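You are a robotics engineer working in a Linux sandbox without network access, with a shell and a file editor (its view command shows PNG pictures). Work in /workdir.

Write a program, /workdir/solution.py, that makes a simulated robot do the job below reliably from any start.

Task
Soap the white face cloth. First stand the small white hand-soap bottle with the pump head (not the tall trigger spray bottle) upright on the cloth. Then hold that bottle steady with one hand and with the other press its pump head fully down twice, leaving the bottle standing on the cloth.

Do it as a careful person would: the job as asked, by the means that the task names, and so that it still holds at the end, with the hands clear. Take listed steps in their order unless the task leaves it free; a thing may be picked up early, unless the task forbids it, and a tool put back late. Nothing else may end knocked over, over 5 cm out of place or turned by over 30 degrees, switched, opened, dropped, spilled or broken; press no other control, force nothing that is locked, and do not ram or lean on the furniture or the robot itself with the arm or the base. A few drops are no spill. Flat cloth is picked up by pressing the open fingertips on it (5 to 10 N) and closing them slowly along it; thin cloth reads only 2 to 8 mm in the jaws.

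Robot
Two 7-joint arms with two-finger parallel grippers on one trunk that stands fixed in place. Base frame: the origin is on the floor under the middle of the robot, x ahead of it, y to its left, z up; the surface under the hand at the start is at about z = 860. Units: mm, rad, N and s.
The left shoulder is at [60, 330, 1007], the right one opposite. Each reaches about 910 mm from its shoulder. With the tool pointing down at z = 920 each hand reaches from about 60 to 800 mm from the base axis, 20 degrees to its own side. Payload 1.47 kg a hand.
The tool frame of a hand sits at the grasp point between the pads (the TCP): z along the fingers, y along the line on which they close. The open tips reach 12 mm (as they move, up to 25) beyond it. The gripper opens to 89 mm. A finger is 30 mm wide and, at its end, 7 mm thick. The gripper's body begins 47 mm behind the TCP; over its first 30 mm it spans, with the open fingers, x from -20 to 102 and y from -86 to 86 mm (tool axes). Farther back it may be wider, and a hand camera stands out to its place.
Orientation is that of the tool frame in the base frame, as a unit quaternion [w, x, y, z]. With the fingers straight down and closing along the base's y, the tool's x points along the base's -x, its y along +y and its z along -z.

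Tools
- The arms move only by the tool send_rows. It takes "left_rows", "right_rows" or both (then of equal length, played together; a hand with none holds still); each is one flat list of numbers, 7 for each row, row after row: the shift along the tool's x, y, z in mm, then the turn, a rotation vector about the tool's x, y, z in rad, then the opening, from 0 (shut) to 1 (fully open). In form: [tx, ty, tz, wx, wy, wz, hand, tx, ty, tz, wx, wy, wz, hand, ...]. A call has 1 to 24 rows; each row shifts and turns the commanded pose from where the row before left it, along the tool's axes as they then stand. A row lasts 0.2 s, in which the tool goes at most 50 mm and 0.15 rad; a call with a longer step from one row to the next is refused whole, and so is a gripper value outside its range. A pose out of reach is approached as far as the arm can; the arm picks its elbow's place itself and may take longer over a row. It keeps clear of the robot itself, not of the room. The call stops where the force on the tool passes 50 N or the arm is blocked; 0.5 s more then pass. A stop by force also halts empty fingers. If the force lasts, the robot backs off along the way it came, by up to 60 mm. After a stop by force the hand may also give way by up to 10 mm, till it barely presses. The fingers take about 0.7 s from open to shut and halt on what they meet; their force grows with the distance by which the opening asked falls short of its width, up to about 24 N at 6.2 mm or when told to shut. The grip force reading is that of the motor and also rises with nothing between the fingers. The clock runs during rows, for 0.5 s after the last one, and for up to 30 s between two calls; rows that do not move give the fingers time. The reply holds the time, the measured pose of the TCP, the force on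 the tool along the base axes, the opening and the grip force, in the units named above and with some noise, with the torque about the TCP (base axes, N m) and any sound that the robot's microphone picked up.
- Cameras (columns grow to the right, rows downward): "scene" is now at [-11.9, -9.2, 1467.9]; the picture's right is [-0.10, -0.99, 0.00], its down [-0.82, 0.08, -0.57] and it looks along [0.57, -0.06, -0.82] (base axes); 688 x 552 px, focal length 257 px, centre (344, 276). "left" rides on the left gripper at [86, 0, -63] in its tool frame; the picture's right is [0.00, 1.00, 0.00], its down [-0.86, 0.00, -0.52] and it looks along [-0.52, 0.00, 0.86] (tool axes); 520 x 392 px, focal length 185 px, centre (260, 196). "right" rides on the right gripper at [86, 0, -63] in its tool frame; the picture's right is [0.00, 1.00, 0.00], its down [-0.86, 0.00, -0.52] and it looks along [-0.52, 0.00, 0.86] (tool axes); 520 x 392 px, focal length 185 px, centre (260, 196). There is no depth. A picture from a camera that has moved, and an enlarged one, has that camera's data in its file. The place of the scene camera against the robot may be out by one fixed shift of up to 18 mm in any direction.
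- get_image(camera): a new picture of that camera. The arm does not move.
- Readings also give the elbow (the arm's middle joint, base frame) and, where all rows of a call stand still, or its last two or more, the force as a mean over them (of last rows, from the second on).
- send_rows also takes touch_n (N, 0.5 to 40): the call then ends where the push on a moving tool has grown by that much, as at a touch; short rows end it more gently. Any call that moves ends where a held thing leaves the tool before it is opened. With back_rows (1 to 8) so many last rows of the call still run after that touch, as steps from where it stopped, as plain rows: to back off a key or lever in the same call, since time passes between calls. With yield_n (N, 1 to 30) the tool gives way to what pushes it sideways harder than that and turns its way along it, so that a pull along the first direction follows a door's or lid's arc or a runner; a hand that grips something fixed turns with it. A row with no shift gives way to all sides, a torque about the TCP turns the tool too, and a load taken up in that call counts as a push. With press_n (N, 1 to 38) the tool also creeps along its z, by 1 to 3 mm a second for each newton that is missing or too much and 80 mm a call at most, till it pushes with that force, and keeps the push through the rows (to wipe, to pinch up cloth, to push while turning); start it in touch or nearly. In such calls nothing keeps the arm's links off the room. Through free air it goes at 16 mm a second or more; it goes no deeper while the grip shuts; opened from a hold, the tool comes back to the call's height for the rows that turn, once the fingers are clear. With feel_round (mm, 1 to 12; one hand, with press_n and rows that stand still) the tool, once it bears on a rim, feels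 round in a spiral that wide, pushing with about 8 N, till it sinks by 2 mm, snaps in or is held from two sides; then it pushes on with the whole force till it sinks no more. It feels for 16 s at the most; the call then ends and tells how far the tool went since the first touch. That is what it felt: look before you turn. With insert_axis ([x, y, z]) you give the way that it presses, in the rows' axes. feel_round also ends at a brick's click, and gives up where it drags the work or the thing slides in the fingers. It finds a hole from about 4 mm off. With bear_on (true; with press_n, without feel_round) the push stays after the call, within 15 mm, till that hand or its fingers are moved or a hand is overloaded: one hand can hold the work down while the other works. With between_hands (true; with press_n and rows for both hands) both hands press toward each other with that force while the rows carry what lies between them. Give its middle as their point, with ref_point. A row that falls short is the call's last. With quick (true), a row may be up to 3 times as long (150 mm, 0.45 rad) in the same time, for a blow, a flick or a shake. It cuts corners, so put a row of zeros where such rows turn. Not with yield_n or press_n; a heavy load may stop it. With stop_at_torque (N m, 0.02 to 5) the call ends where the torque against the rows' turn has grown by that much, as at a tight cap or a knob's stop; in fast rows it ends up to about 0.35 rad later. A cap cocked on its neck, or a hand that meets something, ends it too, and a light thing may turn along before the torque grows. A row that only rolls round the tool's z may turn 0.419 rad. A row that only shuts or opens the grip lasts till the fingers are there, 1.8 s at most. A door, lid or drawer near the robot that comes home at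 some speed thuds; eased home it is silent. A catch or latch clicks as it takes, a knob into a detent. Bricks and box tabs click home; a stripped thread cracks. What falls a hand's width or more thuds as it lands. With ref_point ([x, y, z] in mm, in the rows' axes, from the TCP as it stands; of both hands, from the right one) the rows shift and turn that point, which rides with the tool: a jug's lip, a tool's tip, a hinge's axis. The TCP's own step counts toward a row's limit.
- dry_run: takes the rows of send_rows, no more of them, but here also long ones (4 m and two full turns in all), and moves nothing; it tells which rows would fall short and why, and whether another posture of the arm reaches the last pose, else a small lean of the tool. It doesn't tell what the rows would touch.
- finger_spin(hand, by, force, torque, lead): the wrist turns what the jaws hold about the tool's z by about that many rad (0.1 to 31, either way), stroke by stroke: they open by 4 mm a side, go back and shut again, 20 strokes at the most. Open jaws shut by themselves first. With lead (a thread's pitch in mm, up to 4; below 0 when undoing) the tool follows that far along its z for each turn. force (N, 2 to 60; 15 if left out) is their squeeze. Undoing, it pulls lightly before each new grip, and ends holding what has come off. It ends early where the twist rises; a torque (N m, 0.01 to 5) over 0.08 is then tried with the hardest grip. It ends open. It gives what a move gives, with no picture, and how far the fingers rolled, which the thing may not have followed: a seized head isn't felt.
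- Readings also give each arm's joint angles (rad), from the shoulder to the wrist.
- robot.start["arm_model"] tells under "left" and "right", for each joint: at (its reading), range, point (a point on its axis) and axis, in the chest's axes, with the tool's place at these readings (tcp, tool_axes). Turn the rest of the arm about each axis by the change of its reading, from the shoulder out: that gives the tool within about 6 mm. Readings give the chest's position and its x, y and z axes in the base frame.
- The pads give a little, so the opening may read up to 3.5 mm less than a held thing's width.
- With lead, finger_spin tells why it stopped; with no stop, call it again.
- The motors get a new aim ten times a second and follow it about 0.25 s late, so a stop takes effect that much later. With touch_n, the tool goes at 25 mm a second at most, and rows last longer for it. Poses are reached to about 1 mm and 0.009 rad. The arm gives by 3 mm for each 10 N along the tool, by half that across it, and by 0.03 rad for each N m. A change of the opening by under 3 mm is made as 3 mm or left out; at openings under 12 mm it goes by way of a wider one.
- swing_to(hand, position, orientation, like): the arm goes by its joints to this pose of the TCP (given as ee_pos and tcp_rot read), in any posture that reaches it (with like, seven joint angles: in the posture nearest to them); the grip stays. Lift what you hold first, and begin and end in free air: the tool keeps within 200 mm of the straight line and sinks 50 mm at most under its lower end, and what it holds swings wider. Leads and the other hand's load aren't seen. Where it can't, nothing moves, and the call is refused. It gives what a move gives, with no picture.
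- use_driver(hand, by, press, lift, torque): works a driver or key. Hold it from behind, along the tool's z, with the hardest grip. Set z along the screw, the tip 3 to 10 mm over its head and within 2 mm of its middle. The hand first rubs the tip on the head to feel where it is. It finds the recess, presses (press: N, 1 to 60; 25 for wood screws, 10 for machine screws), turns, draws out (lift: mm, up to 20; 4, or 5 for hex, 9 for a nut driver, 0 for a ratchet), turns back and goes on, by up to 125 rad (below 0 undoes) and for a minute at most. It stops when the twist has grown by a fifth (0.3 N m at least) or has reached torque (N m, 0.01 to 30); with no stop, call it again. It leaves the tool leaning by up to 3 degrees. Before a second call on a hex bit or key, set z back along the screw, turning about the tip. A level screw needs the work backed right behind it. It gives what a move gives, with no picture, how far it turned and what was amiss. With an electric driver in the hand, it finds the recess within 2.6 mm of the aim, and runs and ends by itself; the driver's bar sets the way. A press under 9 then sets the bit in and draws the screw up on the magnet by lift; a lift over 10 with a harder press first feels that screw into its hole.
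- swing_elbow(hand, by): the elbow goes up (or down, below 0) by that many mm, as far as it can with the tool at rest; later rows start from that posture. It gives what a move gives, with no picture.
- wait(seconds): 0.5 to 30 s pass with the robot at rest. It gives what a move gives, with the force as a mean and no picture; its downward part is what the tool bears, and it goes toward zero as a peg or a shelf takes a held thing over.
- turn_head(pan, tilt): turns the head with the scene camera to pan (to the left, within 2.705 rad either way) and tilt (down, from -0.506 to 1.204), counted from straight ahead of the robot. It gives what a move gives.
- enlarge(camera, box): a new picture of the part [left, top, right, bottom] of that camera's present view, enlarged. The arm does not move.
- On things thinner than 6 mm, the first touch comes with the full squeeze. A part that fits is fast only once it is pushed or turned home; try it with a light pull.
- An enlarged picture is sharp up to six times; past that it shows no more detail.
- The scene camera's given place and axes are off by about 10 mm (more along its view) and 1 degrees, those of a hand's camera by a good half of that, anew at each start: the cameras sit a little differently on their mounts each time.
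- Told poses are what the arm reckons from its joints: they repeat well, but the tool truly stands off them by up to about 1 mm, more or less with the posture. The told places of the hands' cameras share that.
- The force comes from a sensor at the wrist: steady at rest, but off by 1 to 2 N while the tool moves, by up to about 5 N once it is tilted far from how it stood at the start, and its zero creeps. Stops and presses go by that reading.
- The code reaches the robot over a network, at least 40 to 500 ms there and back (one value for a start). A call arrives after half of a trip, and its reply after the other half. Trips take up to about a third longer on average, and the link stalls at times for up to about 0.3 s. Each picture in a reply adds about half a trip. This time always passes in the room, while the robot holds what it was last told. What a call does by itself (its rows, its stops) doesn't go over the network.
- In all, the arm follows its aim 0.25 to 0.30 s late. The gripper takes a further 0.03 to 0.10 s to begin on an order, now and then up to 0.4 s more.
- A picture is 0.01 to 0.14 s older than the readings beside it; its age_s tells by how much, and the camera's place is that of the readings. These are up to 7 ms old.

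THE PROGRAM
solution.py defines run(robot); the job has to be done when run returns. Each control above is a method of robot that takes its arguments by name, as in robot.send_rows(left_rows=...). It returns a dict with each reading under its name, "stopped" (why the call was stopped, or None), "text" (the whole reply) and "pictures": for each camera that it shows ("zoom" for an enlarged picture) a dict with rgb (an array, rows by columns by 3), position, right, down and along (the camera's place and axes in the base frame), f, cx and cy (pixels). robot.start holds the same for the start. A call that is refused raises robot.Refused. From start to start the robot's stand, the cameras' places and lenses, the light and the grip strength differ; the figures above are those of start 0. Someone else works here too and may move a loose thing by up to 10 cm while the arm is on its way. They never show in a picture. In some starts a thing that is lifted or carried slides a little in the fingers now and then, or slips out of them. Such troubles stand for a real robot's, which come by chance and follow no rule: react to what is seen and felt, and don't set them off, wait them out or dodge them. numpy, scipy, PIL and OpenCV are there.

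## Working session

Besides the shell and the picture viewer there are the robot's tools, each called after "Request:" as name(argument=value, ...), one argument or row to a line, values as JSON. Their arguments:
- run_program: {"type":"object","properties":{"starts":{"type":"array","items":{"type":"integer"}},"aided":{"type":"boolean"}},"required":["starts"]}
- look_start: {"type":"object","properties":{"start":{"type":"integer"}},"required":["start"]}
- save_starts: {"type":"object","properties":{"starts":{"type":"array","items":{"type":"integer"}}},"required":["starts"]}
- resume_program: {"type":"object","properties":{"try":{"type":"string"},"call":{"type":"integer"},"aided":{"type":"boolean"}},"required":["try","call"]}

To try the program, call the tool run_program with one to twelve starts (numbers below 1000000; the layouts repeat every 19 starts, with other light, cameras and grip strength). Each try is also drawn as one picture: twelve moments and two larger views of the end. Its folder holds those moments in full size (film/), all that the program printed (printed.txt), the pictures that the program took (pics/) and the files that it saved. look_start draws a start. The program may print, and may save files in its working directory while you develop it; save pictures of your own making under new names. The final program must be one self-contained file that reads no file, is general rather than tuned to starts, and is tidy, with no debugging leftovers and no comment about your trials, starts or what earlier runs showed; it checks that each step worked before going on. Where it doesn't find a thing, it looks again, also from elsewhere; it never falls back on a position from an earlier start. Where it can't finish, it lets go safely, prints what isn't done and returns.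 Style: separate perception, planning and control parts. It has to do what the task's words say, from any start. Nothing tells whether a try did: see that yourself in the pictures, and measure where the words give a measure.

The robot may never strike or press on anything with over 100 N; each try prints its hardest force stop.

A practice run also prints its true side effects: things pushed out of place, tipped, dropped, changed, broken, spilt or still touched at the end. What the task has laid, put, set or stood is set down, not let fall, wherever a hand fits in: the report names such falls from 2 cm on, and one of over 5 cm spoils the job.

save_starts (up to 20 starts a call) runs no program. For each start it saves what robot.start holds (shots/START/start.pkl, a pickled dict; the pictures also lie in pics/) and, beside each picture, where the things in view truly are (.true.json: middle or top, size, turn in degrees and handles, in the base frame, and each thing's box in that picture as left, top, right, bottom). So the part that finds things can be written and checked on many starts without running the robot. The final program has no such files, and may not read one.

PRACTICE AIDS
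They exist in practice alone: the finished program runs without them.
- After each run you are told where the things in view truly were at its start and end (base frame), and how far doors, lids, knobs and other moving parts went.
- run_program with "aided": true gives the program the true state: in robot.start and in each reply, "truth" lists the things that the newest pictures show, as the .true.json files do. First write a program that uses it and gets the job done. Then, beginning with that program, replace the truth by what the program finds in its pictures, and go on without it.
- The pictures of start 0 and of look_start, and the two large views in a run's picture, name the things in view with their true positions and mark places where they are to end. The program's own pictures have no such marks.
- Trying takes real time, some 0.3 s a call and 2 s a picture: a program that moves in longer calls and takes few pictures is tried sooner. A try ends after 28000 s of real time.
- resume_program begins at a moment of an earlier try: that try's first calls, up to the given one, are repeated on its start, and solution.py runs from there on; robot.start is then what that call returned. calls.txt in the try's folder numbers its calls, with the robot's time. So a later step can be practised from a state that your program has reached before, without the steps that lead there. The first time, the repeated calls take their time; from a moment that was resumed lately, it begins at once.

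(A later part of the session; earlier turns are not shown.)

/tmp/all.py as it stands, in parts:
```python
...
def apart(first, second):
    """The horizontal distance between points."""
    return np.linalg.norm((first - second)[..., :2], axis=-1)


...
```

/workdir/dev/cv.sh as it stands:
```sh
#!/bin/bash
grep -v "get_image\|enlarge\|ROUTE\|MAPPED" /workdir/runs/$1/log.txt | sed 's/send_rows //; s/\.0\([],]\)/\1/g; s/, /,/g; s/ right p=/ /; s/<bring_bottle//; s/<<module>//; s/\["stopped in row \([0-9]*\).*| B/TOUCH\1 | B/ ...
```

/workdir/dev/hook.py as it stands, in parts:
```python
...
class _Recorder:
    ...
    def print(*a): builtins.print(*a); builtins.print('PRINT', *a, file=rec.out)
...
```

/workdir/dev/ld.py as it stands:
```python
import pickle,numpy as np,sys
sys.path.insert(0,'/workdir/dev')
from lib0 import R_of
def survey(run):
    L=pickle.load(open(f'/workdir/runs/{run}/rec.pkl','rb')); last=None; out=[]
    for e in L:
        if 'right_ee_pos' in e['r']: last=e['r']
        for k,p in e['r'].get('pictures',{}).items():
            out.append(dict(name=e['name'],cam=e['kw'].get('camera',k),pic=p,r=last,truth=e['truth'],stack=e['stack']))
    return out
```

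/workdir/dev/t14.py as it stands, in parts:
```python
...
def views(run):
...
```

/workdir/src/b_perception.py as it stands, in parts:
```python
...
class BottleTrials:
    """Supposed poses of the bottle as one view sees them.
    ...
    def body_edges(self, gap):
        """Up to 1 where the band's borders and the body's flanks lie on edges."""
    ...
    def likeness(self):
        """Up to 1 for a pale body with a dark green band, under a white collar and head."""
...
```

```bash
cd /workdir; sed -n 420,1000p solution.py
```

```text
    foot: np.ndarray
    yaw: float
    bare: bool


def attitude(yaw, dip):
    """Tool axes with the fingers dip degrees below the heading yaw, the camera under them."""
    pointing_down = np.diag([-1.0, 1.0, -1.0])
    return Rotation.from_euler("ZY", [yaw, dip - 90], degrees=True).as_matrix() @ pointing_down


class ArmModel:
    """The kinematics of one arm, for choosing postures that keep its links off the counter."""

    def __init__(self, start, side):
        model, chest = start["arm_model"][side], np.array(start["chest position"])
        chest_axes = np.array(start["chest axes"])
        self.angles, self.limits = np.array(model["at"]), np.array(model["range"])
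        self.points = chest + np.array(model["point"]) @ chest_axes
        self.hinges = unit(np.array(model["axis"]) @ chest_axes)
        self.tool = Pose(chest + np.array(model["tcp"]) @ chest_axes,
                         (np.array(model["tool_axes"]) @ chest_axes).T)

    def bearing(self, point):
        """The heading from the shoulder to a point."""
        return heading(point - self.points[0])

    def forward(self, angles):
        """The tool's pose at these joint angles, and its Jacobian."""
        turn, shift, points, hinges = np.eye(3), np.zeros(3), [], []
        for point, hinge, change in zip(self.points, self.hinges, angles - self.angles):
            points.append(turn @ point + shift)
            hinges.append(turn @ hinge)
            turn = turn @ Rotation.from_rotvec(hinge * change).as_matrix()
            shift = points[-1] - turn @ point
        tcp = turn @ self.tool.tcp + shift
        jacobian = np.hstack([np.cross(hinges, tcp - np.array(points)), hinges]).T
        return Pose(tcp, turn @ self.tool.axes), jacobian

    def elbow_up(self, pose):
        """Joint angles that reach the pose with the elbow on top."""
        facing = np.radians(self.bearing(pose.tcp)) * self.hinges[0, 2]
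        angles = np.array([facing, 0.3, 0, 1.5, 0, 1.5, 0])
        weights = np.array([1, 1, 1, 200, 200, 200.0])
        for _ in range(80):
            now, jacobian = self.forward(angles)
            turn = Rotation.from_matrix(pose.axes @ now.axes.T).as_rotvec()
            error, jacobian = weights * np.r_[pose.tcp - now.tcp, turn], weights[:, None] * jacobian
            step = jacobian.T @ np.linalg.solve(jacobian @ jacobian.T + 100 * np.eye(6), error)
            step -= 0.3 * angles[2] * (np.eye(7) - np.linalg.pinv(jacobian) @ jacobian)[:, 2]
            angles += step * 0.4 / max(0.4, np.abs(step).max())
            angles[:6] = np.clip(angles[:6], *self.limits[:6].T)
        angles[6] = (angles[6] + np.pi) % (2 * np.pi) - np.pi
        return angles


def rest_pose(side):
    """High and to the side, out of the scene camera's way."""
    sign = 1 if side == "left" else -1
    return Pose(np.array([400.0, 400.0 * sign, COUNTER_Z + 350]), attitude(-25, 65))


def overhead_pose(point):
    """The hand camera looks straight down on the point."""
    axes = attitude(180, 120)
    return Pose(at_height(point, COUNTER_Z + SURVEY_HEIGHT) - axes @ HAND_CAMERA, axes)


def survey_points(foot, cloth):
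    """Places on both sides of the way, ending near the bottle."""
    way = at_height(cloth.centre - foot, 0)
    length = np.linalg.norm(way)
    back, aside = way / length, np.cross(UP, way / length)
    distances = np.linspace(max(length - 60, 160), 55, 3)
    return [foot + distance * back + side * 100 * aside
            for distance, sides in zip(distances, ((1, -1), (-1, 1), (1, -1))) for side in sides]


def collar_grip(foot, axis, yaw):
    """The fingertips on the collar, the slimmest part, leaning in from above."""
    return Pose(foot + (COLLAR[0] + 3) * axis, attitude(yaw, GRIP_DIP)).backed(SHUT_TIP)


def lookout_pose(foot, bearing, short=0.0):
    """High over the bottle with the camera on it, or so many mm nearer the shoulder."""
    return collar_grip(foot - short * direction(bearing), UP, bearing - 30).backed(150)


def body_grip(foot, yaw):
    """The pads round the body from the side, well under the pump."""
    return Pose(foot + (LABEL_TOP - 6) * UP, attitude(yaw, 40)).backed(8)


def pump_touch(foot, yaw):
    """The shut fingertips on top of the pump head."""
    return Pose(foot + HEAD_TOP * UP, attitude(yaw, 90)).backed(SHUT_TIP)


def pick_yaw(spout, bearing):
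    """In line with the spout as far as the wrist allows, so that the fingers pass beside it."""
    options = bearing - np.arange(15, 80)
    return options[np.argmin(np.abs(np.sin(np.radians(options - spout))))]


def spout_turn(spout, away):
    """The clockwise turn, within the wrist's range, that points the spout nearest to away."""
    options = -np.arange(0, 200, 5.0)
    return options[np.argmax(np.cos(np.radians(spout + options - away)) + options / 600)]


def cheapest_path(cost, start, goal):
    """The flat indices of the cheapest chain of cells from start to goal."""
    index = np.arange(cost.size).reshape(cost.shape)
    inner = index[2:-2, 2:-2].ravel()
    moves = ((0, 1), (1, 0), (1, 1), (1, -1), (1, 2), (2, 1), (1, -2), (2, -1))
    sources = np.tile(inner, len(moves))
    targets = np.concatenate([inner + row * cost.shape[1] + column for row, column in moves])
    lengths = np.repeat(np.linalg.norm(moves, axis=1), len(inner))
    weights = lengths * (cost.flat[sources] + cost.flat[targets])
    graph = sparse.csr_matrix((weights, (sources, targets)), shape=(cost.size, cost.size))
    _, before = csgraph.dijkstra(graph, directed=False, indices=goal, return_predecessors=True)
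    path = [start]
    while path[-1] != goal:
        path.append(before[path[-1]])


def evenly_spaced(points):
    run = np.r_[0, np.cumsum(np.linalg.norm(np.diff(points, axis=0), axis=1))]
    stations = np.linspace(0, run[-1], int(run[-1] / ROUTE_STEP) + 2)
    return np.column_stack([np.interp(stations, run, values) for values in points.T])


def lowest_way(counter, foot, goal):
    """Points around things and as low as there is room, so that a slip does no harm."""
    cells = counter.ground.reshape(-1, 3)
    for height in CARRY_HEIGHTS:
        room = counter.clearance(height)
        cost = 1 + (np.maximum(20 - room, 0) / 8) ** 2 + np.maximum(2 - room, 0) ** 2 * 20
        path = cheapest_path(cost, counter.cell_of(foot), counter.cell_of(goal))
        under_way = path[apart(cells[path], foot) > BODY_RADIUS]
        if np.all(room.flat[under_way] > LEAST_ROOM):
            return ndimage.gaussian_filter1d(cells[path], 2, axis=0, mode="nearest") + height * UP
    return np.array([at_height(end, COUNTER_Z + OVERHEAD_CARRY) for end in (foot, goal)])


def plan_route(counter, foot, cloth):
    points = evenly_spaced(lowest_way(counter, foot, cloth.centre))
    room = counter.clearance(CARRY_HEIGHTS[0]).flat[[counter.cell_of(point) for point in points]]
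    return Route(points - foot, (room > LEAST_ROOM - 2) | (apart(points, foot) < BODY_RADIUS + 2))


def carry_stations(route, foot, yaw, turn):
    """Along the route at one yaw, then through the turn on the spot."""
    stations = [Station(foot + offset, yaw, bare) for offset, bare in zip(*route)]
    angles = np.linspace(yaw, yaw + turn, int(abs(turn) / 6) + 1)[1:]
    return stations + [Station(stations[-1].foot, angle, True) for angle in angles]


# ------------------------------------------------------------------------------- control

MOST_ROWS = 24


class Rig:
    """The robot, its latest readings and its scene camera."""

    def __init__(self, robot):
        self.robot = robot
        self.readings = dict(robot.start)
        self.left, self.right = Hand(self, "left"), Hand(self, "right")

    def call(self, control, **arguments):
        try:
            reply = getattr(self.robot, control)(**arguments)
        except self.robot.Refused as refusal:
            raise Setback(f"{control} was refused: {refusal}") from refusal
        self.readings.update(reply)
        return reply

    def scene_view(self, pan):
        self.call("turn_head", pan=float(pan), tilt=0.85)
        return View(self.call("get_image", camera="scene")["pictures"]["scene"])


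class Hand:
    """One arm with its gripper and camera."""

    def __init__(self, rig, side):
        self.rig, self.side = rig, side
        self.model = ArmModel(rig.robot.start, side)
        self.opening = min(1.0, self.width / FULL_OPENING)
        self.finger_shots = []
        self.mount_error = np.zeros(3)

    def reading(self, name):
        return self.rig.readings[f"{self.side}_{name}"]

    @property
    def pose(self):
        axes = Rotation.from_quat(np.roll(self.reading("tcp_rot"), -1)).as_matrix()
        return Pose(np.array(self.reading("ee_pos")), axes)

    @property
    def force(self):
        return np.array(self.reading("wrist_force"))

    @property
    def width(self):
        return self.reading("gripper_width")

    def is_at(self, goal):
        return np.linalg.norm(self.pose.tcp - goal.tcp) < 3

    def send(self, rows, **options):
        """Play rows of shift and turn; True if the call was stopped."""
        flat = [float(value) for row in rows for value in (*row, self.opening)]
        stopped = self.rig.call("send_rows", **{f"{self.side}_rows": flat}, **options)["stopped"]
        if stopped and "touch_n" not in options:
            raise Setback(f"the {self.side} hand was stopped: {stopped}")
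        return bool(stopped)

    def move(self, *goals, step=35.0, **options):
        """Go straight from pose to pose, at most step mm to a row; True if a touch ended that."""
        chain = [self.pose]
        for goal in goals:
            chain += chain[-1].steps_to(goal, step)
        rows = [np.r_[last.axes.T @ (pose.tcp - last.tcp),
                      Rotation.from_matrix(last.axes.T @ pose.axes).as_rotvec()]
                for last, pose in zip(chain, chain[1:])]
        return any(self.send(rows[first:first + MOST_ROWS], **options)
                   for first in range(0, len(rows), MOST_ROWS))

    def reach(self, goal, step=35.0):
        """Move, and make sure of being there."""
        for _ in range(2):
            self.move(goal, step=step)
            if self.is_at(goal):
                return
        raise Setback(f"the {self.side} hand did not get to {np.round(goal.tcp)}")

    def advance(self, distance):
        """Shift the aim slowly along the fingers, whatever they bear on."""
        count = int(np.ceil(distance / 2))
        self.send([(0, 0, distance / count, 0, 0, 0)] * count)

    def swing(self, goal):
        """Go to the pose through free air, ending with the elbow up."""
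        orientation = np.roll(Rotation.from_matrix(goal.axes).as_quat(), 1)
        reply = self.rig.call("swing_to", hand=self.side, position=goal.tcp.tolist(),
                              orientation=orientation.tolist(),
                              like=self.model.elbow_up(goal).tolist())
        if reply["stopped"]:
            raise Setback(f"the {self.side} arm was stopped: {reply['stopped']}")

    def grip(self, opening):
        self.opening = opening
        self.send([np.zeros(6)])

    def picture(self):
        return self.rig.call("get_image", camera=self.side)["pictures"][self.side]

    def corrected(self, picture):
        return View(picture, self.pose.axes @ self.mount_error)

    def view(self):
        return self.corrected(self.picture())

    def zoom(self, view, point, radius):
        """An enlarged view of what the present one shows within radius of the point."""
        reply = self.rig.call("enlarge", camera=self.side, box=view.box_around(point, radius))
        return self.corrected(reply["pictures"]["zoom"])

    def calibrating_view(self):
        """A view that also improves the camera's place, if the fingers are fully open."""
        picture = self.picture()
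        if self.width > FULL_OPENING - 1:
            self.finger_shots = [*self.finger_shots[-2:], (View(picture), *self.pose)]
            self.mount_error = mount_error(self.finger_shots)
        return self.corrected(picture)


# ------------------------------------------------------------------------------- the job

ATTEMPTS = 6
PRESSES = 2
PRESS_FORCE = 20.0
PICK_OPENING = 0.55
MOST_REGRIPS = 25
LEG_ROWS = 10
SEARCH_REACH = 130.0


class Job:
    """The steps of the job. The right hand carries and presses, the left one holds."""

    def __init__(self, robot):
        self.rig = Rig(robot)
        self.worker, self.holder = self.rig.right, self.rig.left
        self.cloth = self.foot = None
        self.hang = None  # the bottle's foot in the worker's tool frame, while it is carried
        self.resting_sag = 0.0
        self.holder_close = False
        self.placed = False
        self.presses = 0

    def attempt(self):
        self.take_stock()
        if not self.placed:
            self.bring_bottle()
        if self.presses < PRESSES:
            self.hold_bottle()
            while self.presses < PRESSES:
                self.press_pump()
            self.raise_worker()
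            self.withdraw_holder()
        self.take_stock()
        if not self.placed:
            raise Setback("the bottle has not stayed on the cloth")

    def unfinished(self):
        steps = [] if self.placed else ["standing the soap bottle on the cloth"]
        if self.presses < PRESSES:
            steps.append(f"{PRESSES - self.presses} of the {PRESSES} presses of the pump")
        return steps or ["the last check with the hands clear"]

    # Looking

    def take_stock(self):
        """With both hands out of the way, see where the cloth and the bottle are."""
        for hand in (self.holder, self.worker):
            hand.swing(rest_pose(hand.side))
            hand.grip(1.0)
            hand.calibrating_view()
        self.placed = False
        self.look_around()
        self.placed = self.cloth.margin(self.foot) > 2 * BODY_RADIUS

    def search_views(self):
        """The scene camera turned three ways, then each hand's camera over its side."""
        for pan in (-0.2, 0.5, -0.8):
            yield self.rig.scene_view(pan)
        for hand, places in ((self.worker, (-400, -100)), (self.holder, (300, 100))):
            for y in places:
                hand.swing(Pose(np.array([480.0, y, COUNTER_Z + 320]), attitude(-40, 80)))
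                view = hand.view()
                hand.swing(rest_pose(hand.side))
                yield view

    def look_around(self):
        middle = np.array([500.0, 0.0, COUNTER_Z])
        cloth = foot = None
        for view in self.search_views():
            cloth = cloth or find_cloth([view], middle, 650)
            if foot is None:
                foot = find_bottle(view, middle, 650, cell=4.0)
            if cloth and foot is not None:
                self.cloth, self.foot = cloth, foot
                return
        raise Setback(f"no {'upright soap bottle' if cloth else 'cloth'} is in sight")

    def locate(self, view):
        """Update the bottle's place from a hand's view; returns how far off it was."""
        foot = find_bottle(view, self.cloth.ground_under(self.foot), SEARCH_REACH)
        if foot is None:
            raise Setback("the soap bottle does not stand where it was expected")
        change, self.foot = apart(foot, self.foot), foot
        return change

    def locate_cloth(self, views):
        self.cloth = find_cloth(views, self.cloth.centre, SEARCH_REACH) or self.cloth

    def confirm_placed(self, view):
        """Like locate, but also makes sure that the whole foot is on the cloth."""
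        self.placed = False
        change = self.locate(view)
        if self.cloth.margin(self.foot) < BODY_RADIUS:
            raise Setback("the bottle does not stand on the cloth")
        self.placed = True
        return change

    def survey(self):
        """Look at the bottle and down on its way; returns the route and the spout's heading."""
        hand = self.worker
        hand.swing(lookout_pose(self.foot, hand.model.bearing(self.foot), short=90))
        self.locate(hand.calibrating_view())
        lookout = lookout_pose(self.foot, hand.model.bearing(self.foot), short=20)
        hand.move(lookout)
        wide = [hand.calibrating_view()]
        self.locate(wide[0])
        head = self.foot + (HEAD_TOP - 10) * UP
        close_ups, views = [hand.zoom(wide[0], head, 40)], []
        for point in survey_points(self.foot, self.cloth):
            hand.move(overhead_pose(point))
            wide.append(hand.view())
            views.append(hand.zoom(wide[-1], point + PAST_FINGERS, 200))
            if apart(point, self.foot) < 125:
                close_ups.append(hand.zoom(wide[-1], head, 40))
        hand.move(lookout)

        self.locate_cloth(wide[1:])
        mapped = fit_body(views, self.foot, 20)
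        if mapped is None or self.locate(hand.calibrating_view()) > 8:
            raise Setback("the bottle was moved while the way was looked at")
        route = plan_route(CounterMap(views, mapped, self.cloth), mapped, self.cloth)
        return route, spout_heading(close_ups, self.foot)

    # Bringing the bottle

    def bring_bottle(self):
        route, spout = self.survey()
        yaw, surveyed = pick_yaw(spout, self.worker.model.bearing(self.foot)), self.foot
        self.close_in(yaw)
        if apart(self.foot, surveyed) > 10:
            raise Setback("the bottle was moved after the way was looked at")
        self.take()
        turn = spout_turn(spout, self.hold_yaw(self.cloth.centre))
        self.carry(carry_stations(route, self.foot, yaw, turn))
        self.set_down()
        self.raise_worker()

    def close_in(self, yaw):
        """Bring the open fingers around the collar, looking again on the way."""
        hand = self.worker
        hand.opening = PICK_OPENING
        for _ in range(4):
            hand.reach(collar_grip(self.foot, UP, yaw).backed(65), step=20)
            view = hand.view()
            if self.locate(view) > 10:
                continue
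            grip = collar_grip(self.foot, bottle_axis(view, self.foot), yaw)
            hand.move(grip, step=5, touch_n=3.0)
            if hand.is_at(grip) and self.locate(hand.view()) < 4:
                return
            hand.move(grip.backed(65), step=20)
        raise Setback("the fingers do not get around the collar")

    def take(self):
        """Close on the collar and note how the bottle sits in the fingers."""
        hand = self.worker
        hand.grip(0.0)
        if abs(hand.width - 2 * COLLAR_RADIUS) > 5:
            raise Setback("the fingers did not close on the collar")
        view = hand.view()
        seen = find_bottle(view, self.foot, 16)
        self.foot = self.foot if seen is None else seen
        self.hang = hand.pose.axes.T @ (self.foot - hand.pose.tcp)
        self.resting_sag = sag(view, self.foot) or 0.0

    def carrying(self, foot, yaw):
        """The worker's pose that has the carried bottle's foot at this point."""
        axes = attitude(yaw, GRIP_DIP)
        return Pose(foot - axes @ self.hang, axes)

    def carried_foot(self):
        tcp, axes = self.worker.pose
        return tcp + axes @ self.hang

    def hangs_true(self):
        drop = sag(self.worker.view(), self.carried_foot())
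        return drop is not None and abs(drop - self.resting_sag) < 5

    def lift(self, station):
        raised = at_height(self.foot, station.foot[2])
        self.worker.move(self.carrying(raised, station.yaw), step=8)

    def carry(self, stations):
        """Take the bottle through the stations in short legs; regrip it when it slides."""
        hand = self.worker
        regrips = stalls = 0
        self.lift(stations[0])
        while len(stations) > 1:
            if stations[0].bare and not self.hangs_true():
                regrips += 1
                if regrips > MOST_REGRIPS:
                    raise Setback("the bottle keeps slipping")
                self.set_down()
                self.close_in(stations[0].yaw)
                self.take()
                self.lift(stations[0])
                continue
            poses = [self.carrying(foot, yaw) for foot, yaw, _ in stations[:LEG_ROWS + 1]]
            hand.move(*poses[1:], touch_n=1.5)
            done = int(np.argmin([hand.pose.distance_to(pose) for pose in poses]))
            stalls = 0 if done else stalls + 1
            if stalls > 4:
                raise Setback("something is in the bottle's way")
            stations = stations[done:]

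    def set_down(self):
        """Lower the carried bottle until it stands, then open the fingers."""
        if self.hang is None:
            return
        hand = self.worker
        carried, self.hang = self.carried_foot(), None
        self.foot = self.cloth.ground_under(carried)
        try:
            hand.move(hand.pose.raised(COUNTER_Z - 6 - carried[2]), step=2, touch_n=2.5)
        finally:
            hand.grip(PICK_OPENING)

    # Holding and pressing

    def hold_yaw(self, foot):
        """The heading of the holder's fingers; the worker faces it from the other side."""
        return self.holder.model.bearing(foot) + 28

    def hold_bottle(self):
        """Put the worker ready over the pump and close the holder on the bottle's body."""
        hand, yaw = self.holder, self.hold_yaw(self.foot)
        self.worker.swing(pump_touch(self.foot, yaw - 180).raised(110))
        self.worker.grip(0.0)
        hand.swing(body_grip(self.foot, yaw).backed(130).raised(30))
        self.locate_cloth([hand.view(), self.worker.view()])
        self.holder_close = True
        for _ in range(3):
            hand.reach(body_grip(self.foot, yaw).backed(75), step=20)
            if self.confirm_placed(hand.calibrating_view()) < 12:
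                break
        else:
            raise Setback("the bottle does not stay in its place")
        hand.reach(body_grip(self.foot, yaw), step=12)
        hand.grip(0.0)
        self.check_hold()

    def check_hold(self):
        if abs(self.holder.width - 2 * BODY_RADIUS) > 6:
            raise Setback("the holding hand is not closed on the bottle")

    def press_pump(self):
        """One stroke: find the head by touch, push it to its stop and let it come back."""
        hand = self.worker
        top = pump_touch(self.foot, self.hold_yaw(self.foot) - 180)
        hand.reach(top.raised(12), step=15)
        unloaded = hand.force[2]
        if not hand.move(top.raised(-6), step=1.0, touch_n=1.5):
            raise Setback("the fingers missed the pump head")
        touched, lowest = hand.pose.tcp[2], top.tcp[2] - 2 * PUMP_STROKE
        hand.advance(PUMP_STROKE + 5)
        while hand.force[2] - unloaded < PRESS_FORCE and hand.pose.tcp[2] > lowest:
            hand.advance(2.5)
        travel, push = touched - hand.pose.tcp[2], hand.force[2] - unloaded
        hand.move(top.raised(20), step=8)
        if push < PRESS_FORCE or travel < PUMP_STROKE - 2:
            raise Setback("the pump head did not go down to its stop")
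        self.check_hold()
        self.presses += 1

    # Letting go

    def raise_worker(self):
        pose = self.worker.pose
        self.worker.move(pose.raised(max(0.0, COUNTER_Z + 280 - pose.tcp[2])), step=20)

    def withdraw_holder(self):
        if self.holder_close:
            self.holder_close = False
            self.holder.grip(1.0)
            self.holder.move(self.holder.pose.backed(110), step=15)

    def let_go(self):
        """Put down what is held and draw both hands clear, as far as that can be done."""
        for step in (self.set_down, self.raise_worker, self.withdraw_holder):
            try:
                step()
            except Setback as setback:
                print(f"While letting go: {setback}.")


def run(robot):
    job = Job(robot)
    for _ in range(ATTEMPTS):
        try:
            job.attempt()
            return
        except Setback as setback:
            print(f"Setback: {setback}.")
            job.let_go()
    print("Not done: " + "; ".join(job.unfinished()) + ".")
```

```bash
cd /workdir; dev/cv.sh 014_start124 | cut -c1-200 | sed -n 30,140p; ls runs/014_start124 runs/014_start124/pics | head -80
```

```text
 . bottle [ 747.9 -374.9 860. 0. 0. ] 0.68
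 . lean [1.4 0.6] 0.80
#38 t=46.3 move<close_in [741.4,-371.7,989.7] F=[0,0.5,0] w=48.7 | B=[748,-373,924] y=-117.0 tilt=0
 . bottle [ 748.6 -374.4 860. 0. 0. ] 0.75
#40 t=48.5 grip<take [741.9,-371.6,989.9] F=[-1.2,0.9,1.7] w=24.0 | B=[748,-374,924] y=-118.0 tilt=0
 . bottle [ 748.3 -375.4 860. 0. 0. ] 0.75
 . sag [0. 0.] 0.75
#42 t=49.9 move<lift<carry [740.5,-372.3,1006.1] F=[-0.3,0.5,-2.3] w=23.5 | B=[747,-374,940] y=-117.0 tilt=1
 . sag [0. 0.2] 0.75
#44 t=52.7 move<carry [689.7,-361,1007] F=[0.2,0,-2.1] w=23.5 | B=[697,-363,941] y=-117.0 tilt=1
 . sag [0.4 0. ] 0.72
#46 t=55.4 move<carry [672.3,-405,1006.2] F=[0.1,0.4,-2.3] w=23.5 | B=[679,-407,940] y=-118.0 tilt=1
 . sag [0. 0.3] 0.73
#48 t=58.1 move<carry [672.7,-454.6,1006] F=[-0.5,0.2,-2.5] w=23.5 | B=[680,-457,940] y=-117.0 tilt=1
 . sag [0. 0.2] 0.74
#50 t=60.9 move<carry [664.4,-501.7,1007.5] F=[0.2,0.3,-2.2] w=23.5 | B=[672,-504,942] y=-118.0 tilt=1
 . sag [0.1 0.3] 0.73
#52 t=63.5 move<carry [623.7,-531.6,1007.2] F=[0.1,0.2,-2.3] w=23.5 | B=[631,-534,941] y=-118.0 tilt=0
 . sag [0.3 0.3] 0.71
#54 t=66.2 move<carry [575.6,-531.8,1006.9] F=[0.1,0.2,-2.1] w=23.5 | B=[582,-534,941] y=-118.0 tilt=0
 . sag [ 0.1 -0.6] 0.73
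#56 t=69.0 move<carry [535.5,-503.7,1007.2] F=[0,0,-2.1] w=23.5 | B=[542,-506,941] y=-118.0 tilt=1
 . sag [ 0. -0.3] 0.72
#58 t=71.9 move<carry [509.3,-461.6,1005.7] F=[0.1,0.1,-2.1] w=23.5 | B=[516,-464,940] y=-118.0 tilt=1
 . sag [0.5 0.2] 0.69
#60 t=74.6 move<carry [486.8,-414.8,1006.8] F=[0.2,0,-2.1] w=23.5 | B=[494,-417,941] y=-118.0 tilt=1
 . sag [-0.2 0.2] 0.69
#62 t=77.3 move<carry [464.3,-371.8,1007] F=[-0.1,-0.2,-2.2] w=23.5 | B=[471,-375,941] y=-118.0 tilt=0
 . sag [0. 0.] 0.58
#64 t=80.0 move<carry [442.7,-326.8,1006.3] F=[0,0.1,-2] w=23.5 | B=[449,-329,940] y=-118.0 tilt=0
 . sag [-0.5 1. ] 0.43
#66 t=82.8 move<carry [428.6,-284.6,1007.6] F=[-0.2,-0.2,-2.1] w=23.5 | B=[435,-287,942] y=-124.0 tilt=1
 . sag [0.2 0.8] 0.42
#68 t=85.1 move<carry [433.4,-280.4,1006.7] F=[0,0.1,-2.3] w=23.3 TOUCH8 | B=[436,-287,935] y=-164.0 tilt=0
 . sag [-0.8 8.2] 0.36
#70 t=87.0 move<set_down<carry [433,-280.2,999.3] F=[-0.1,0.3,-0.7] w=23.3 TOUCH7 | B=[436,-286,928] y=-164.0 tilt=0
#71 t=88.0 grip<set_down<carry [433,-280.1,998.4] F=[-0.1,0,0] w=48.7 | B=[436,-286,928] y=-164.0 tilt=0
#72 t=89.4 move<reach<close_in [422.3,-261.1,1055.5] F=[0.1,0,-0.5] w=48.7 | B=[436,-286,928] y=-164.0 tilt=0
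 . bottle [ 433.3 -287.4 864.5 0. 0. ] 0.27
 . lean [1.4 0.6] 0.72
#74 t=92.9 move<close_in<carry [431,-279.5,993.5] F=[0.1,0,0.1] w=48.7 | B=[436,-286,928] y=-164.0 tilt=0
 . bottle [ 434.2 -285.8 864.5 0. 0. ] 0.18
PRINT Setback: the soap bottle does not stand where it was expected.
#76 t=95.3 move<raise_worker<let_go [431.2,-278.5,1140] F=[0.1,0,-0.3] w=48.7 | B=[436,-286,928] y=-164.0 tilt=0
#77 t=96.1 swing_to swing<take_stock left p=[400.2,400.2,1209.7] F=[0,-0.4,0.5] w=88.8 | B=[436,-286,928] y=-164.0 tilt=0
#78 t=96.9 grip<take_stock left p=[400.1,400.2,1209.7] F=[0,-0.3,0.4] w=88.8 | B=[436,-286,928] y=-164.0 tilt=0
 . mount [-0.2 -4.6 -1.1] 0.79
#80 t=101.0 swing_to swing<take_stock [400.3,-400.5,1209.6] F=[0.2,0,-0.5] w=48.7 | B=[436,-286,928] y=-164.0 tilt=0
#81 t=102.2 grip<take_stock [400.3,-400.4,1209.6] F=[0.2,0.2,-0.5] w=88.8 | B=[436,-286,928] y=-164.0 tilt=0
 . mount [ 1.9 2. -4.8] 0.65
#83 t=103.7 turn_head scene_view<search_views<look_around | B=[436,-286,928] y=-164.0 tilt=0
 . cloth [ 403.4 -269.1 -2.9] 0.81
 . bottle [ 406. -273.2 860. 0. 0. ] 0.55
#85 t=109.5 swing_to swing<hold_bottle [406.3,-273.2,1144.8] F=[0,0.4,-0.7] w=88.8 | B=[436,-286,928] y=-164.0 tilt=0
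#86 t=110.9 grip<hold_bottle [406,-273.2,1145] F=[0,0.2,-0.6] w=0.0 | B=[436,-286,928] y=-164.0 tilt=0
#87 t=116.1 swing_to swing<hold_bottle left p=[316.3,-217.2,1032.8] F=[0.1,-1.1,0.4] w=88.8 | B=[436,-286,928] y=-164.0 tilt=0
 . cloth [ 435.4 -283.8 -1.4] 0.79
#90 t=117.8 move<reach<hold_bottle left p=[353,-239.3,968.3] F=[0.1,-1,0.6] w=88.8 | B=[436,-286,928] y=-164.0 tilt=0
 . mount [-0.5 -4.5 -1.1] 0.80
 . bottle [ 436. -286.8 864.5 0. 0. ] 0.78
#92 t=119.3 move<reach<hold_bottle left p=[382.5,-252.6,971.3] F=[-0.1,-0.7,0.1] w=88.8 | B=[436,-286,928] y=-164.0 tilt=0
 . mount [-0.4 -4.5 -1.2] 0.80
 . bottle [ 436.3 -287.3 864.5 0. 0. ] 0.79
#94 t=122.0 move<reach<hold_bottle left p=[430.2,-284,923.1] F=[0.3,-0.9,0.6] w=88.8 | B=[436,-286,928] y=-164.0 tilt=0
#95 t=123.7 grip<hold_bottle left p=[430.2,-283.7,922.9] F=[0.3,-0.8,0.5] w=51.1 | B=[435,-287,928] y=-164.0 tilt=1
#96 t=125.7 move<reach<press_pump [435.8,-287.4,1051.1] F=[-0.3,0.1,-0.3] w=0.0 | B=[435,-287,928] y=-164.0 tilt=1
#97 t=129.3 move<press_pump [435.7,-287.2,1038.3] F=[-0.3,0.3,0.6] w=0.0 TOUCH15 | B=[435,-287,928] y=-164.0 tilt=1
#98 t=131.3 advance<press_pump [436.5,-287.3,1030.7] F=[-2,0.4,10] w=0.0 | B=[436,-287,927] y=-164.0 tilt=1 pump=6.4
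#99 t=132.3 advance<press_pump [436.8,-287.2,1029.2] F=[-2.2,-0.7,11.5] w=0.0 | B=[436,-287,926] y=-164.0 tilt=1 pump=7.5
#100 t=133.3 advance<press_pump [436.9,-287,1027.5] F=[-3,-1,13.5] w=0.0 | B=[436,-287,926] y=-164.0 tilt=1 pump=9.0
#101 t=134.3 advance<press_pump [437.3,-287,1027.5] F=[-3.5,-1.2,16.5] w=0.0 | B=[436,-287,927] y=-164.0 tilt=1 pump=9.0
#102 t=135.3 advance<press_pump [437.6,-287.8,1027.3] F=[-5.2,-1.8,22.1] w=0.0 | B=[436,-287,926] y=-164.0 tilt=2 pump=9.0
 . press -1.20 11.0 22.40
#103 t=136.9 move<press_pump [434.6,-286.4,1046.5] F=[-0.1,0,-0.6] w=0.0 | B=[435,-288,928] y=-164.0 tilt=1
#104 t=137.7 move<reach<press_pump [436.5,-287.7,1051.2] F=[-0.3,0.2,-0.4] w=0.0 | B=[436,-287,928] y=-164.0 tilt=1
#105 t=141.5 move<press_pump [437,-287.4,1038] F=[-0.4,0,0.8] w=0.0 TOUCH16 | B=[436,-287,928] y=-164.0 tilt=1
#106 t=143.5 advance<press_pump [437.3,-287.1,1030.6] F=[-1.8,-0.5,10.7] w=0.0 | B=[436,-287,927] y=-164.0 tilt=1 pump=6.6
#107 t=144.5 advance<press_pump [437.5,-287.3,1029.4] F=[-2.1,-0.2,11.8] w=0.0 | B=[436,-287,927] y=-164.0 tilt=1 pump=7.6
#108 t=145.5 advance<press_pump [437.6,-287.6,1028] F=[-2.8,0.1,13.3] w=0.0 | B=[436,-287,927] y=-164.0 tilt=2 pump=9.0
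#109 t=146.5 advance<press_pump [438.3,-287.4,1027.4] F=[-4.1,-1.1,17.1] w=0.0 | B=[437,-287,926] y=-164.0 tilt=2 pump=9.0
#110 t=147.5 advance<press_pump [438.3,-287.9,1027.4] F=[-4.2,-0.6,20.7] w=0.0 | B=[437,-287,926] y=-164.0 tilt=2 pump=9.0
 . press -1.5 10.59 21.09
#111 t=149.1 move<press_pump [434.8,-286.5,1046.3] F=[-0.1,0.1,-0.6] w=0.0 | B=[436,-288,928] y=-164.0 tilt=1
#112 t=150.7 move<raise_worker [435.2,-287.1,1140.1] F=[-0.2,0.1,-0.7] w=0.0 | B=[436,-287,928] y=-164.0 tilt=1
#113 t=151.9 grip<withdraw_holder left p=[429.8,-283.8,923.2] F=[0.1,-0.8,0.2] w=88.8 | B=[434,-288,928] y=-164.0 tilt=0
#114 t=154.1 move<withdraw_holder left p=[359.3,-238,993.9] F=[0,-0.8,0.1] w=88.8 | B=[434,-288,928] y=-164.0 tilt=0
#115 t=159.2 swing_to swing<take_stock left p=[400.1,399.4,1210.3] F=[-0.1,-0.2,0.2] w=88.8 | B=[434,-288,928] y=-164.0 tilt=0
#116 t=160.0 grip<take_stock left p=[400.3,399.5,1210.2] F=[-0.1,-0.5,0] w=88.8 | B=[434,-288,928] y=-164.0 tilt=0
 . mount [-0.4 -4.5 -1.4] 0.79
#118 t=165.0 swing_to swing<take_stock [399.7,-400.3,1210.1] F=[-0.1,0.4,-0.6] w=0.0 | B=[434,-288,928] y=-164.0 tilt=0
#119 t=166.4 grip<take_stock [399.8,-400.2,1210.2] F=[-0.2,0.3,-0.4] w=88.8 | B=[434,-288,928] y=-164.0 tilt=0
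 . mount [ 2. 2.1 -4.6] 0.63
#121 t=167.8 turn_head scene_view<search_views<look_around | B=[434,-288,928] y=-164.0 tilt=0
 . cloth [ 403.2 -268.1 -3. ] 0.82
 . bottle [ 404.8 -274.3 860. 0. 0. ] 0.48
runs/014_start124:
calls.txt
film
film.png
log.txt
pics
printed.txt
rec.pkl
solution.py

runs/014_start124/pics:
000_left.json
000_left.png
000_right.json
000_right.png
000_scene.json
000_scene.png
004_left.json
004_left.png
007_right.json
007_right.png
010_scene.json
010_scene.png
012_right.json
012_right.png
015_right.json
015_right.png
016_zoom.json
016_zoom.png
019_right.json
019_right.png
020_zoom.json
020_zoom.png
022_right.json
022_right.png
023_zoom.json
023_zoom.png
025_right.json
025_right.png
026_zoom.json
026_zoom.png
029_right.json
029_right.png
030_zoom.json
030_zoom.png
032_right.json
032_right.png
033_zoom.json
033_zoom.png
034_zoom.json
034_zoom.png
036_right.json
036_right.png
037_zoom.json
037_zoom.png
038_zoom.json
038_zoom.png
041_right.json
041_right.png
043_right.json
043_right.png
046_right.json
046_right.png
048_right.json
048_right.png
050_right.json
050_right.png
053_right.json
053_right.png
055_right.json
055_right.png
058_right.json
058_right.png
060_right.json
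060_right.png
063_right.json
063_right.png
065_right.json
065_right.png
068_right.json
```

```bash
cd /workdir; ls runs/014_start124/pics/*.png | sed -n 30,70p; cat dev/t14.py; cat dev/hook.py; cat dev/mont.py
```

```text
runs/014_start124/pics/055_right.png
runs/014_start124/pics/058_right.png
runs/014_start124/pics/060_right.png
runs/014_start124/pics/063_right.png
runs/014_start124/pics/065_right.png
runs/014_start124/pics/068_right.png
runs/014_start124/pics/070_right.png
runs/014_start124/pics/073_right.png
runs/014_start124/pics/075_right.png
runs/014_start124/pics/078_right.png
runs/014_start124/pics/080_right.png
runs/014_start124/pics/083_right.png
runs/014_start124/pics/087_right.png
runs/014_start124/pics/090_right.png
runs/014_start124/pics/094_left.png
runs/014_start124/pics/098_right.png
runs/014_start124/pics/100_scene.png
runs/014_start124/pics/106_left.png
runs/014_start124/pics/107_right.png
runs/014_start124/pics/109_left.png
runs/014_start124/pics/111_left.png
runs/014_start124/pics/140_left.png
runs/014_start124/pics/143_right.png
runs/014_start124/pics/146_scene.png
import sys,pickle,time,re,json,glob; sys.path.insert(0,'dev')
for f in 'a_head b_perception c_planning'.split(): exec(open(f'src/{f}.py').read())
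from ld import *
from PIL import Image
np.set_printoptions(precision=2,suppress=True,linewidth=200)
D=[]
def dbg(*a): D.append(a)
def views(run):
    T=open(f'runs/{run}/log.txt').read().split('\n'); L=pickle.load(open(f'runs/{run}/rec.pkl','rb'))
    err={}; k=None; out=[]; last={}
    for l in T:
        m=re.match(r'#(\d+) ',l)
        if m: k=int(m.group(1))
        if l.startswith('   . mount'): err[L[k]['kw']['camera']]=np.array([float(x) for x in re.search(r'\[(.*)\]',l).group(1).split()])
        if l.startswith('   . bottle') and L[k]['name']=='get_image':
            e=L[k]; cam=e['kw']['camera']; pic=e['r']['pictures'][cam]
            r=[x['r'] for x in L[:k+1] if cam+'_tcp_rot' in x['r']]
            v=View(pic,R_of(r[-1][cam+'_tcp_rot'])@err[cam] if cam!='scene' else 0)
            f=np.array([float(x) for x in re.search(r'\[(.*)\]',l).group(1).split()])[:3]
            out.append((run,k,cam,[s for s in e['stack'] if s not in('view','calibrating_view')][0],v,f,np.array(e['truth']['hand soap bottle']['centre'])-[0,0,64]))
    return out
def rival(v,f,reach=130,cell=2.):
    g=lattice(np.arange(-reach,reach+1,cell),np.arange(-reach,reach+1,cell),[0]).reshape(-1,3); g=g[np.linalg.norm(g,axis=1)>25]
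    P=np.pad(f+g,((0,0),(0,2))); s=BottleTrials(v,P).likeness(); ok=s>0
    if not ok.any(): return 0,0
    P=P[ok]; e=np.maximum(BottleTrials(v,P).body_edges(1.5),BottleTrials(v,P).body_edges(3)); return s.max(),(s[ok]*e).max()
if __name__=='__main__':
    from collections import defaultdict
    G=defaultdict(list)
    for run in sorted(r.split('/')[1] for p in sys.argv[1:] for r in glob.glob(f'runs/{p}_*')):
        for run,k,cam,where,v,f,t in views(run):
            if cam!='scene' and apart(f,t)>20: continue
            g=find_bottle(v,f,20)
            if g is None: print("MISS",run,k,cam,where,D[-1]); g=D[-1][1][:3]
            f=g; b=BottleTrials(v,np.r_[f,0,0][None]); G[(cam,where,f[2]>862)].append([b.likeness()[0],b.body_edges(1.5)[0],b.likeness()[0]*b.body_edges(1.5)[0],*rival(v,f),apart(f,t)])
    for k,a in G.items():
        a=np.array(a); print(k,len(a),'min like/edge/prod',a[:,:3].min(0),'median',np.median(a[:,:3],0),'max rival like/prod',a[:,3:5].max(0),'err max',a[:,5].max().round(1))


# ---- practice-only recorder (never part of the final file)
import pickle as _pickle, sys as _sys, traceback as _tb, time as _time
_real_run = run
class _Recorder:
    def __init__(self, robot):
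        self._r = robot; self.start = robot.start; self.Refused = robot.Refused; self.log = []; self.truth = {}; self.first = {}
        self.note('start', {}, robot.start)
    def note(self, name, kw, r):
        for t in (r.get('truth', {}).get('things', []) if isinstance(r.get('truth'), dict) else r.get('truth', [])):
            if t['name'] != 'toothbrush': self.truth[t['name']] = t; self.first.setdefault(t['name'], t)
        f = _sys._getframe(2); stack = []
        while f and len(stack) < 6: stack += [f.f_code.co_name] * (f.f_code.co_name not in ('call', 'send', 'follow', '<genexpr>', 'picture', 'run', 'attempt')); f = f.f_back
        self.log.append(dict(name=name, kw=kw, r={k: v for k, v in r.items() if k not in ('truth', 'arm_model')}, truth=dict(self.truth), stack=stack))
        h = kw.get('hand') or ('left' if 'left_rows' in kw else 'right' if 'right_rows' in kw else None)
        b = self.truth.get('hand soap bottle'); s = f"#{len(self.log)-1} t={r.get('time')} {name} {'<'.join(stack[:3])}"
        if h and h + '_ee_pos' in r:
            s += f" {h} p={r[h+'_ee_pos']} F={r[h+'_wrist_force']} w={r[h+'_gripper_width']}"
            extra = [l for l in r['text'].split('\n') if l and not any(l.startswith(k) for k in ('time', 'left_', 'right_', 'chest', 'head', 'left joints', 'right joints'))]
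            if extra: s += f" {extra}"
        if b:
            s += f" | B={b['centre']} y={b['yaw']} tilt={b['tilt']}"
            p = self.truth.get('soap pump')
            if p and abs(p['now']) > .3: s += f" pump={p['now']}"
            mv = [(k, [a - c for a, c in zip(v['centre'], self.first[k]['centre'])]) for k, v in self.truth.items() if 'soap' not in k and max(abs(a - c) for a, c in zip(v['centre'], self.first[k]['centre'])) > 1.5]
            if mv: s += f" MOVED {mv}"
        self.out.write(s + '\n') if hasattr(self, 'out') else None
    def __getattr__(self, name):
        if name == 'out': raise AttributeError
        def call(**kw):
            try: r = getattr(self._r, name)(**kw)
            except self.Refused as e:
                self.out.write(f'REFUSED {name} {e}\n'); raise
            self.note(name, kw, r); return r
        return call
def run(robot):
    global print, REC
    import builtins
    rec = REC = _Recorder(robot); rec.out = open('log.txt', 'w', buffering=1)
    def print(*a): builtins.print(*a); builtins.print('PRINT', *a, file=rec.out)
    global dbg
    def dbg(*a): builtins.print('   .', *a, file=rec.out)
    np.set_printoptions(precision=1, suppress=True, linewidth=200)
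    try: _real_run(rec)
    except Exception: rec.out.write(_tb.format_exc()); raise
    finally: _pickle.dump(rec.log, open('rec.pkl', 'wb'))
import sys,glob
from PIL import Image
out=sys.argv[1]; cols=int(sys.argv[2]); fs=[]
for a in sys.argv[3:]: fs+=sorted(glob.glob(a))
ims=[Image.open(f).convert('RGB') for f in fs]
w=max(i.size[0] for i in ims);h=max(i.size[1] for i in ims)
W=Image.new('RGB',(w*cols,h*((len(ims)+cols-1)//cols)))
for j,im in enumerate(ims): W.paste(im,((j%cols)*w,(j//cols)*h))
if W.size[0]>1600: W=W.resize((1600,int(W.size[1]*1600/W.size[0])),Image.LANCZOS)
W.save(out); print([f.split('/')[-1] for f in fs])
```

```bash
cd /workdir; python3 dev/mont.py /tmp/m.png 3 runs/014_start124/pics/0{46,48,50,83,87,90}_right.png
```

```text
['046_right.png', '048_right.png', '050_right.png', '083_right.png', '087_right.png', '090_right.png']
```

View /tmp/m.png

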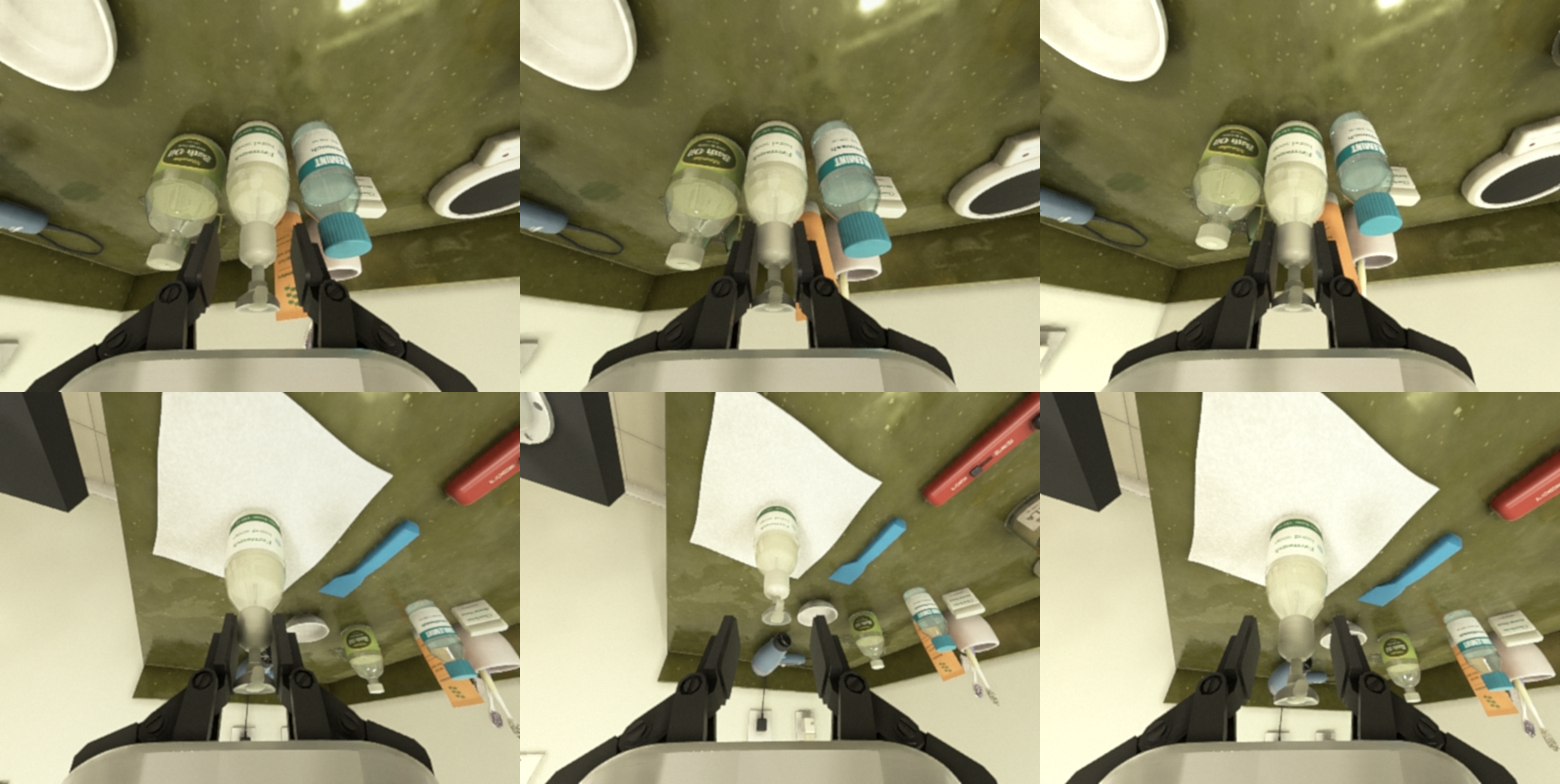

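```bash
cd /workdir; cat > dev/t15.py <<'EOF'
import sys; sys.argv=sys.argv[:1]+sys.argv[1:]
src=open('dev/t14.py').read().split("if __name__")[0]
exec(src)
code=open('src/b_perception.py').read()
def tests(v,f):
    self=BottleTrials(v,np.r_[f,0,0][None])
    body=code.split('def likeness(self):')[1].split('return np.nan_to_num(np.prod')[0]
    import textwrap
    ns=dict(globals(),self=self); exec(textwrap.dedent(body.split('"""')[2]).strip('\n'),ns)
    return np.array(ns['tests'])[:,0], ns['band'][0], np.abs(ns['pale']).mean((1,2))[0], np.ptp(ns['pale'],axis=2).max(1)[0], ns['head'].mean()
for run in sorted(r.split('/')[1] for p in sys.argv[1:] for r in glob.glob(f'runs/{p}_*')):
    for run,k,cam,where,v,f,t in views(run):
        if cam=='right' and f[2]>862 or (cam=='right' and where in('close_in','take') and BottleTrials(v,np.r_[f,0,0][None]).likeness()[0]<.8):
            b=BottleTrials(v,np.r_[f,0,0][None])
            print(run,k,where,f[2],'like %.2f edge %.2f err %.1f'%(b.likeness()[0],b.body_edges(1.5)[0],apart(f,t)),*[np.round(x,2) for x in tests(v,f)])
EOF
python3 dev/t15.py 012 013 014 2>&1 | cut -c1-200
```

```text
012_start103 87 close_in 864.5 like 1.00 edge 0.30 err 1.9 [1. 1. 1. 1. 1. 1. 1. 1.] [-0.64 -0.51 -0.64] 0.08 0.09 -0.12
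012_start103 89 close_in 864.5 like 1.00 edge 0.42 err 2.0 [1. 1. 1. 1. 1. 1. 1. 1.] [-0.68 -0.51 -0.63] 0.11 0.14 0.02
012_start103 91 take 864.5 like 1.00 edge 0.42 err 1.2 [1. 1. 1. 1. 1. 1. 1. 1.] [-0.64 -0.47 -0.6 ] 0.14 0.13 0.01
012_start107 39 close_in 860.0 like 0.78 edge 0.84 err 1.3 [1.   1.   1.   0.88 1.   1.   1.   1.  ] [-0.61 -0.41 -0.52] 0.1 0.16 0.05
012_start107 41 take 860.0 like 0.79 edge 0.84 err 1.4 [1.   1.   1.   0.89 1.   1.   1.   1.  ] [-0.63 -0.44 -0.56] 0.12 0.16 0.02
013_start110 165 close_in 864.5 like 1.00 edge 0.52 err 3.4 [1. 1. 1. 1. 1. 1. 1. 1.] [-0.69 -0.5  -0.62] 0.11 0.1 0.06
013_start110 167 close_in 864.5 like 0.77 edge 0.55 err 2.6 [1.   1.   1.   1.   0.88 1.   1.   1.  ] [-0.63 -0.43 -0.57] 0.17 0.12 -0.31
013_start110 169 take 864.5 like 0.54 edge 0.52 err 3.4 [1.   1.   1.   1.   0.73 1.   1.   1.  ] [-0.72 -0.49 -0.65] 0.19 0.12 -0.35
013_start111 115 close_in 864.5 like 1.00 edge 0.56 err 4.0 [1. 1. 1. 1. 1. 1. 1. 1.] [-0.76 -0.59 -0.74] 0.1 0.13 -0.04
013_start112 117 close_in 864.5 like 1.00 edge 0.56 err 2.5 [1. 1. 1. 1. 1. 1. 1. 1.] [-0.58 -0.4  -0.62] 0.06 0.17 -0.12
013_start112 119 close_in 864.5 like 1.00 edge 0.62 err 2.6 [1. 1. 1. 1. 1. 1. 1. 1.] [-0.67 -0.46 -0.67] 0.1 0.13 -0.03
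013_start112 121 take 864.5 like 1.00 edge 0.65 err 2.1 [1. 1. 1. 1. 1. 1. 1. 1.] [-0.56 -0.37 -0.57] 0.11 0.14 -0.01
013_start116 93 survey 864.5 like 1.00 edge 0.52 err 4.5 [1. 1. 1. 1. 1. 1. 1. 1.] [-1.   -0.76 -1.04] 0.14 0.08 0.35
013_start116 95 survey 864.5 like 1.00 edge 0.52 err 3.5 [1. 1. 1. 1. 1. 1. 1. 1.] [-1.02 -0.81 -1.11] 0.1 0.12 0.2
013_start116 118 survey 864.5 like 1.00 edge 0.54 err 3.4 [1. 1. 1. 1. 1. 1. 1. 1.] [-1.02 -0.82 -1.08] 0.1 0.11 0.21
013_start116 120 close_in 864.5 like 1.00 edge 0.58 err 1.9 [1. 1. 1. 1. 1. 1. 1. 1.] [-1.02 -0.76 -1.02] 0.1 0.11 0.12
013_start116 122 close_in 864.5 like 1.00 edge 0.62 err 0.7 [1. 1. 1. 1. 1. 1. 1. 1.] [-0.99 -0.67 -0.91] 0.12 0.09 0.15
013_start116 124 take 864.5 like 1.00 edge 0.62 err 0.8 [1. 1. 1. 1. 1. 1. 1. 1.] [-0.97 -0.68 -0.91] 0.12 0.08 0.18
013_start116 132 close_in 864.5 like 1.00 edge 0.48 err 2.4 [1. 1. 1. 1. 1. 1. 1. 1.] [-1.01 -0.76 -0.99] 0.1 0.11 0.15
013_start116 134 close_in 864.5 like 1.00 edge 0.57 err 1.3 [1. 1. 1. 1. 1. 1. 1. 1.] [-0.98 -0.69 -0.91] 0.12 0.1 0.18
013_start116 136 take 864.5 like 1.00 edge 0.57 err 1.0 [1. 1. 1. 1. 1. 1. 1. 1.] [-0.98 -0.67 -0.92] 0.13 0.11 0.22
014_start120 85 close_in 864.5 like 1.00 edge 0.32 err 2.1 [1. 1. 1. 1. 1. 1. 1. 1.] [-0.69 -0.54 -0.68] 0.09 0.08 -0.07
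014_start120 87 close_in 864.5 like 1.00 edge 0.42 err 1.4 [1. 1. 1. 1. 1. 1. 1. 1.] [-0.63 -0.46 -0.61] 0.15 0.11 -0.28
014_start120 89 take 864.5 like 0.90 edge 0.39 err 1.6 [1.   1.   1.   1.   0.95 1.   1.   1.  ] [-0.61 -0.44 -0.59] 0.16 0.12 -0.2
014_start124 73 close_in 864.5 like 1.00 edge 0.28 err 3.0 [1. 1. 1. 1. 1. 1. 1. 1.] [-0.64 -0.51 -0.68] 0.05 0.12 -0.16
014_start124 75 close_in 864.5 like 0.70 edge 0.24 err 1.8 [1.   1.   1.   1.   1.   1.   1.   0.84] [-0.68 -0.54 -0.73] 0.1 0.15 -0.45
```

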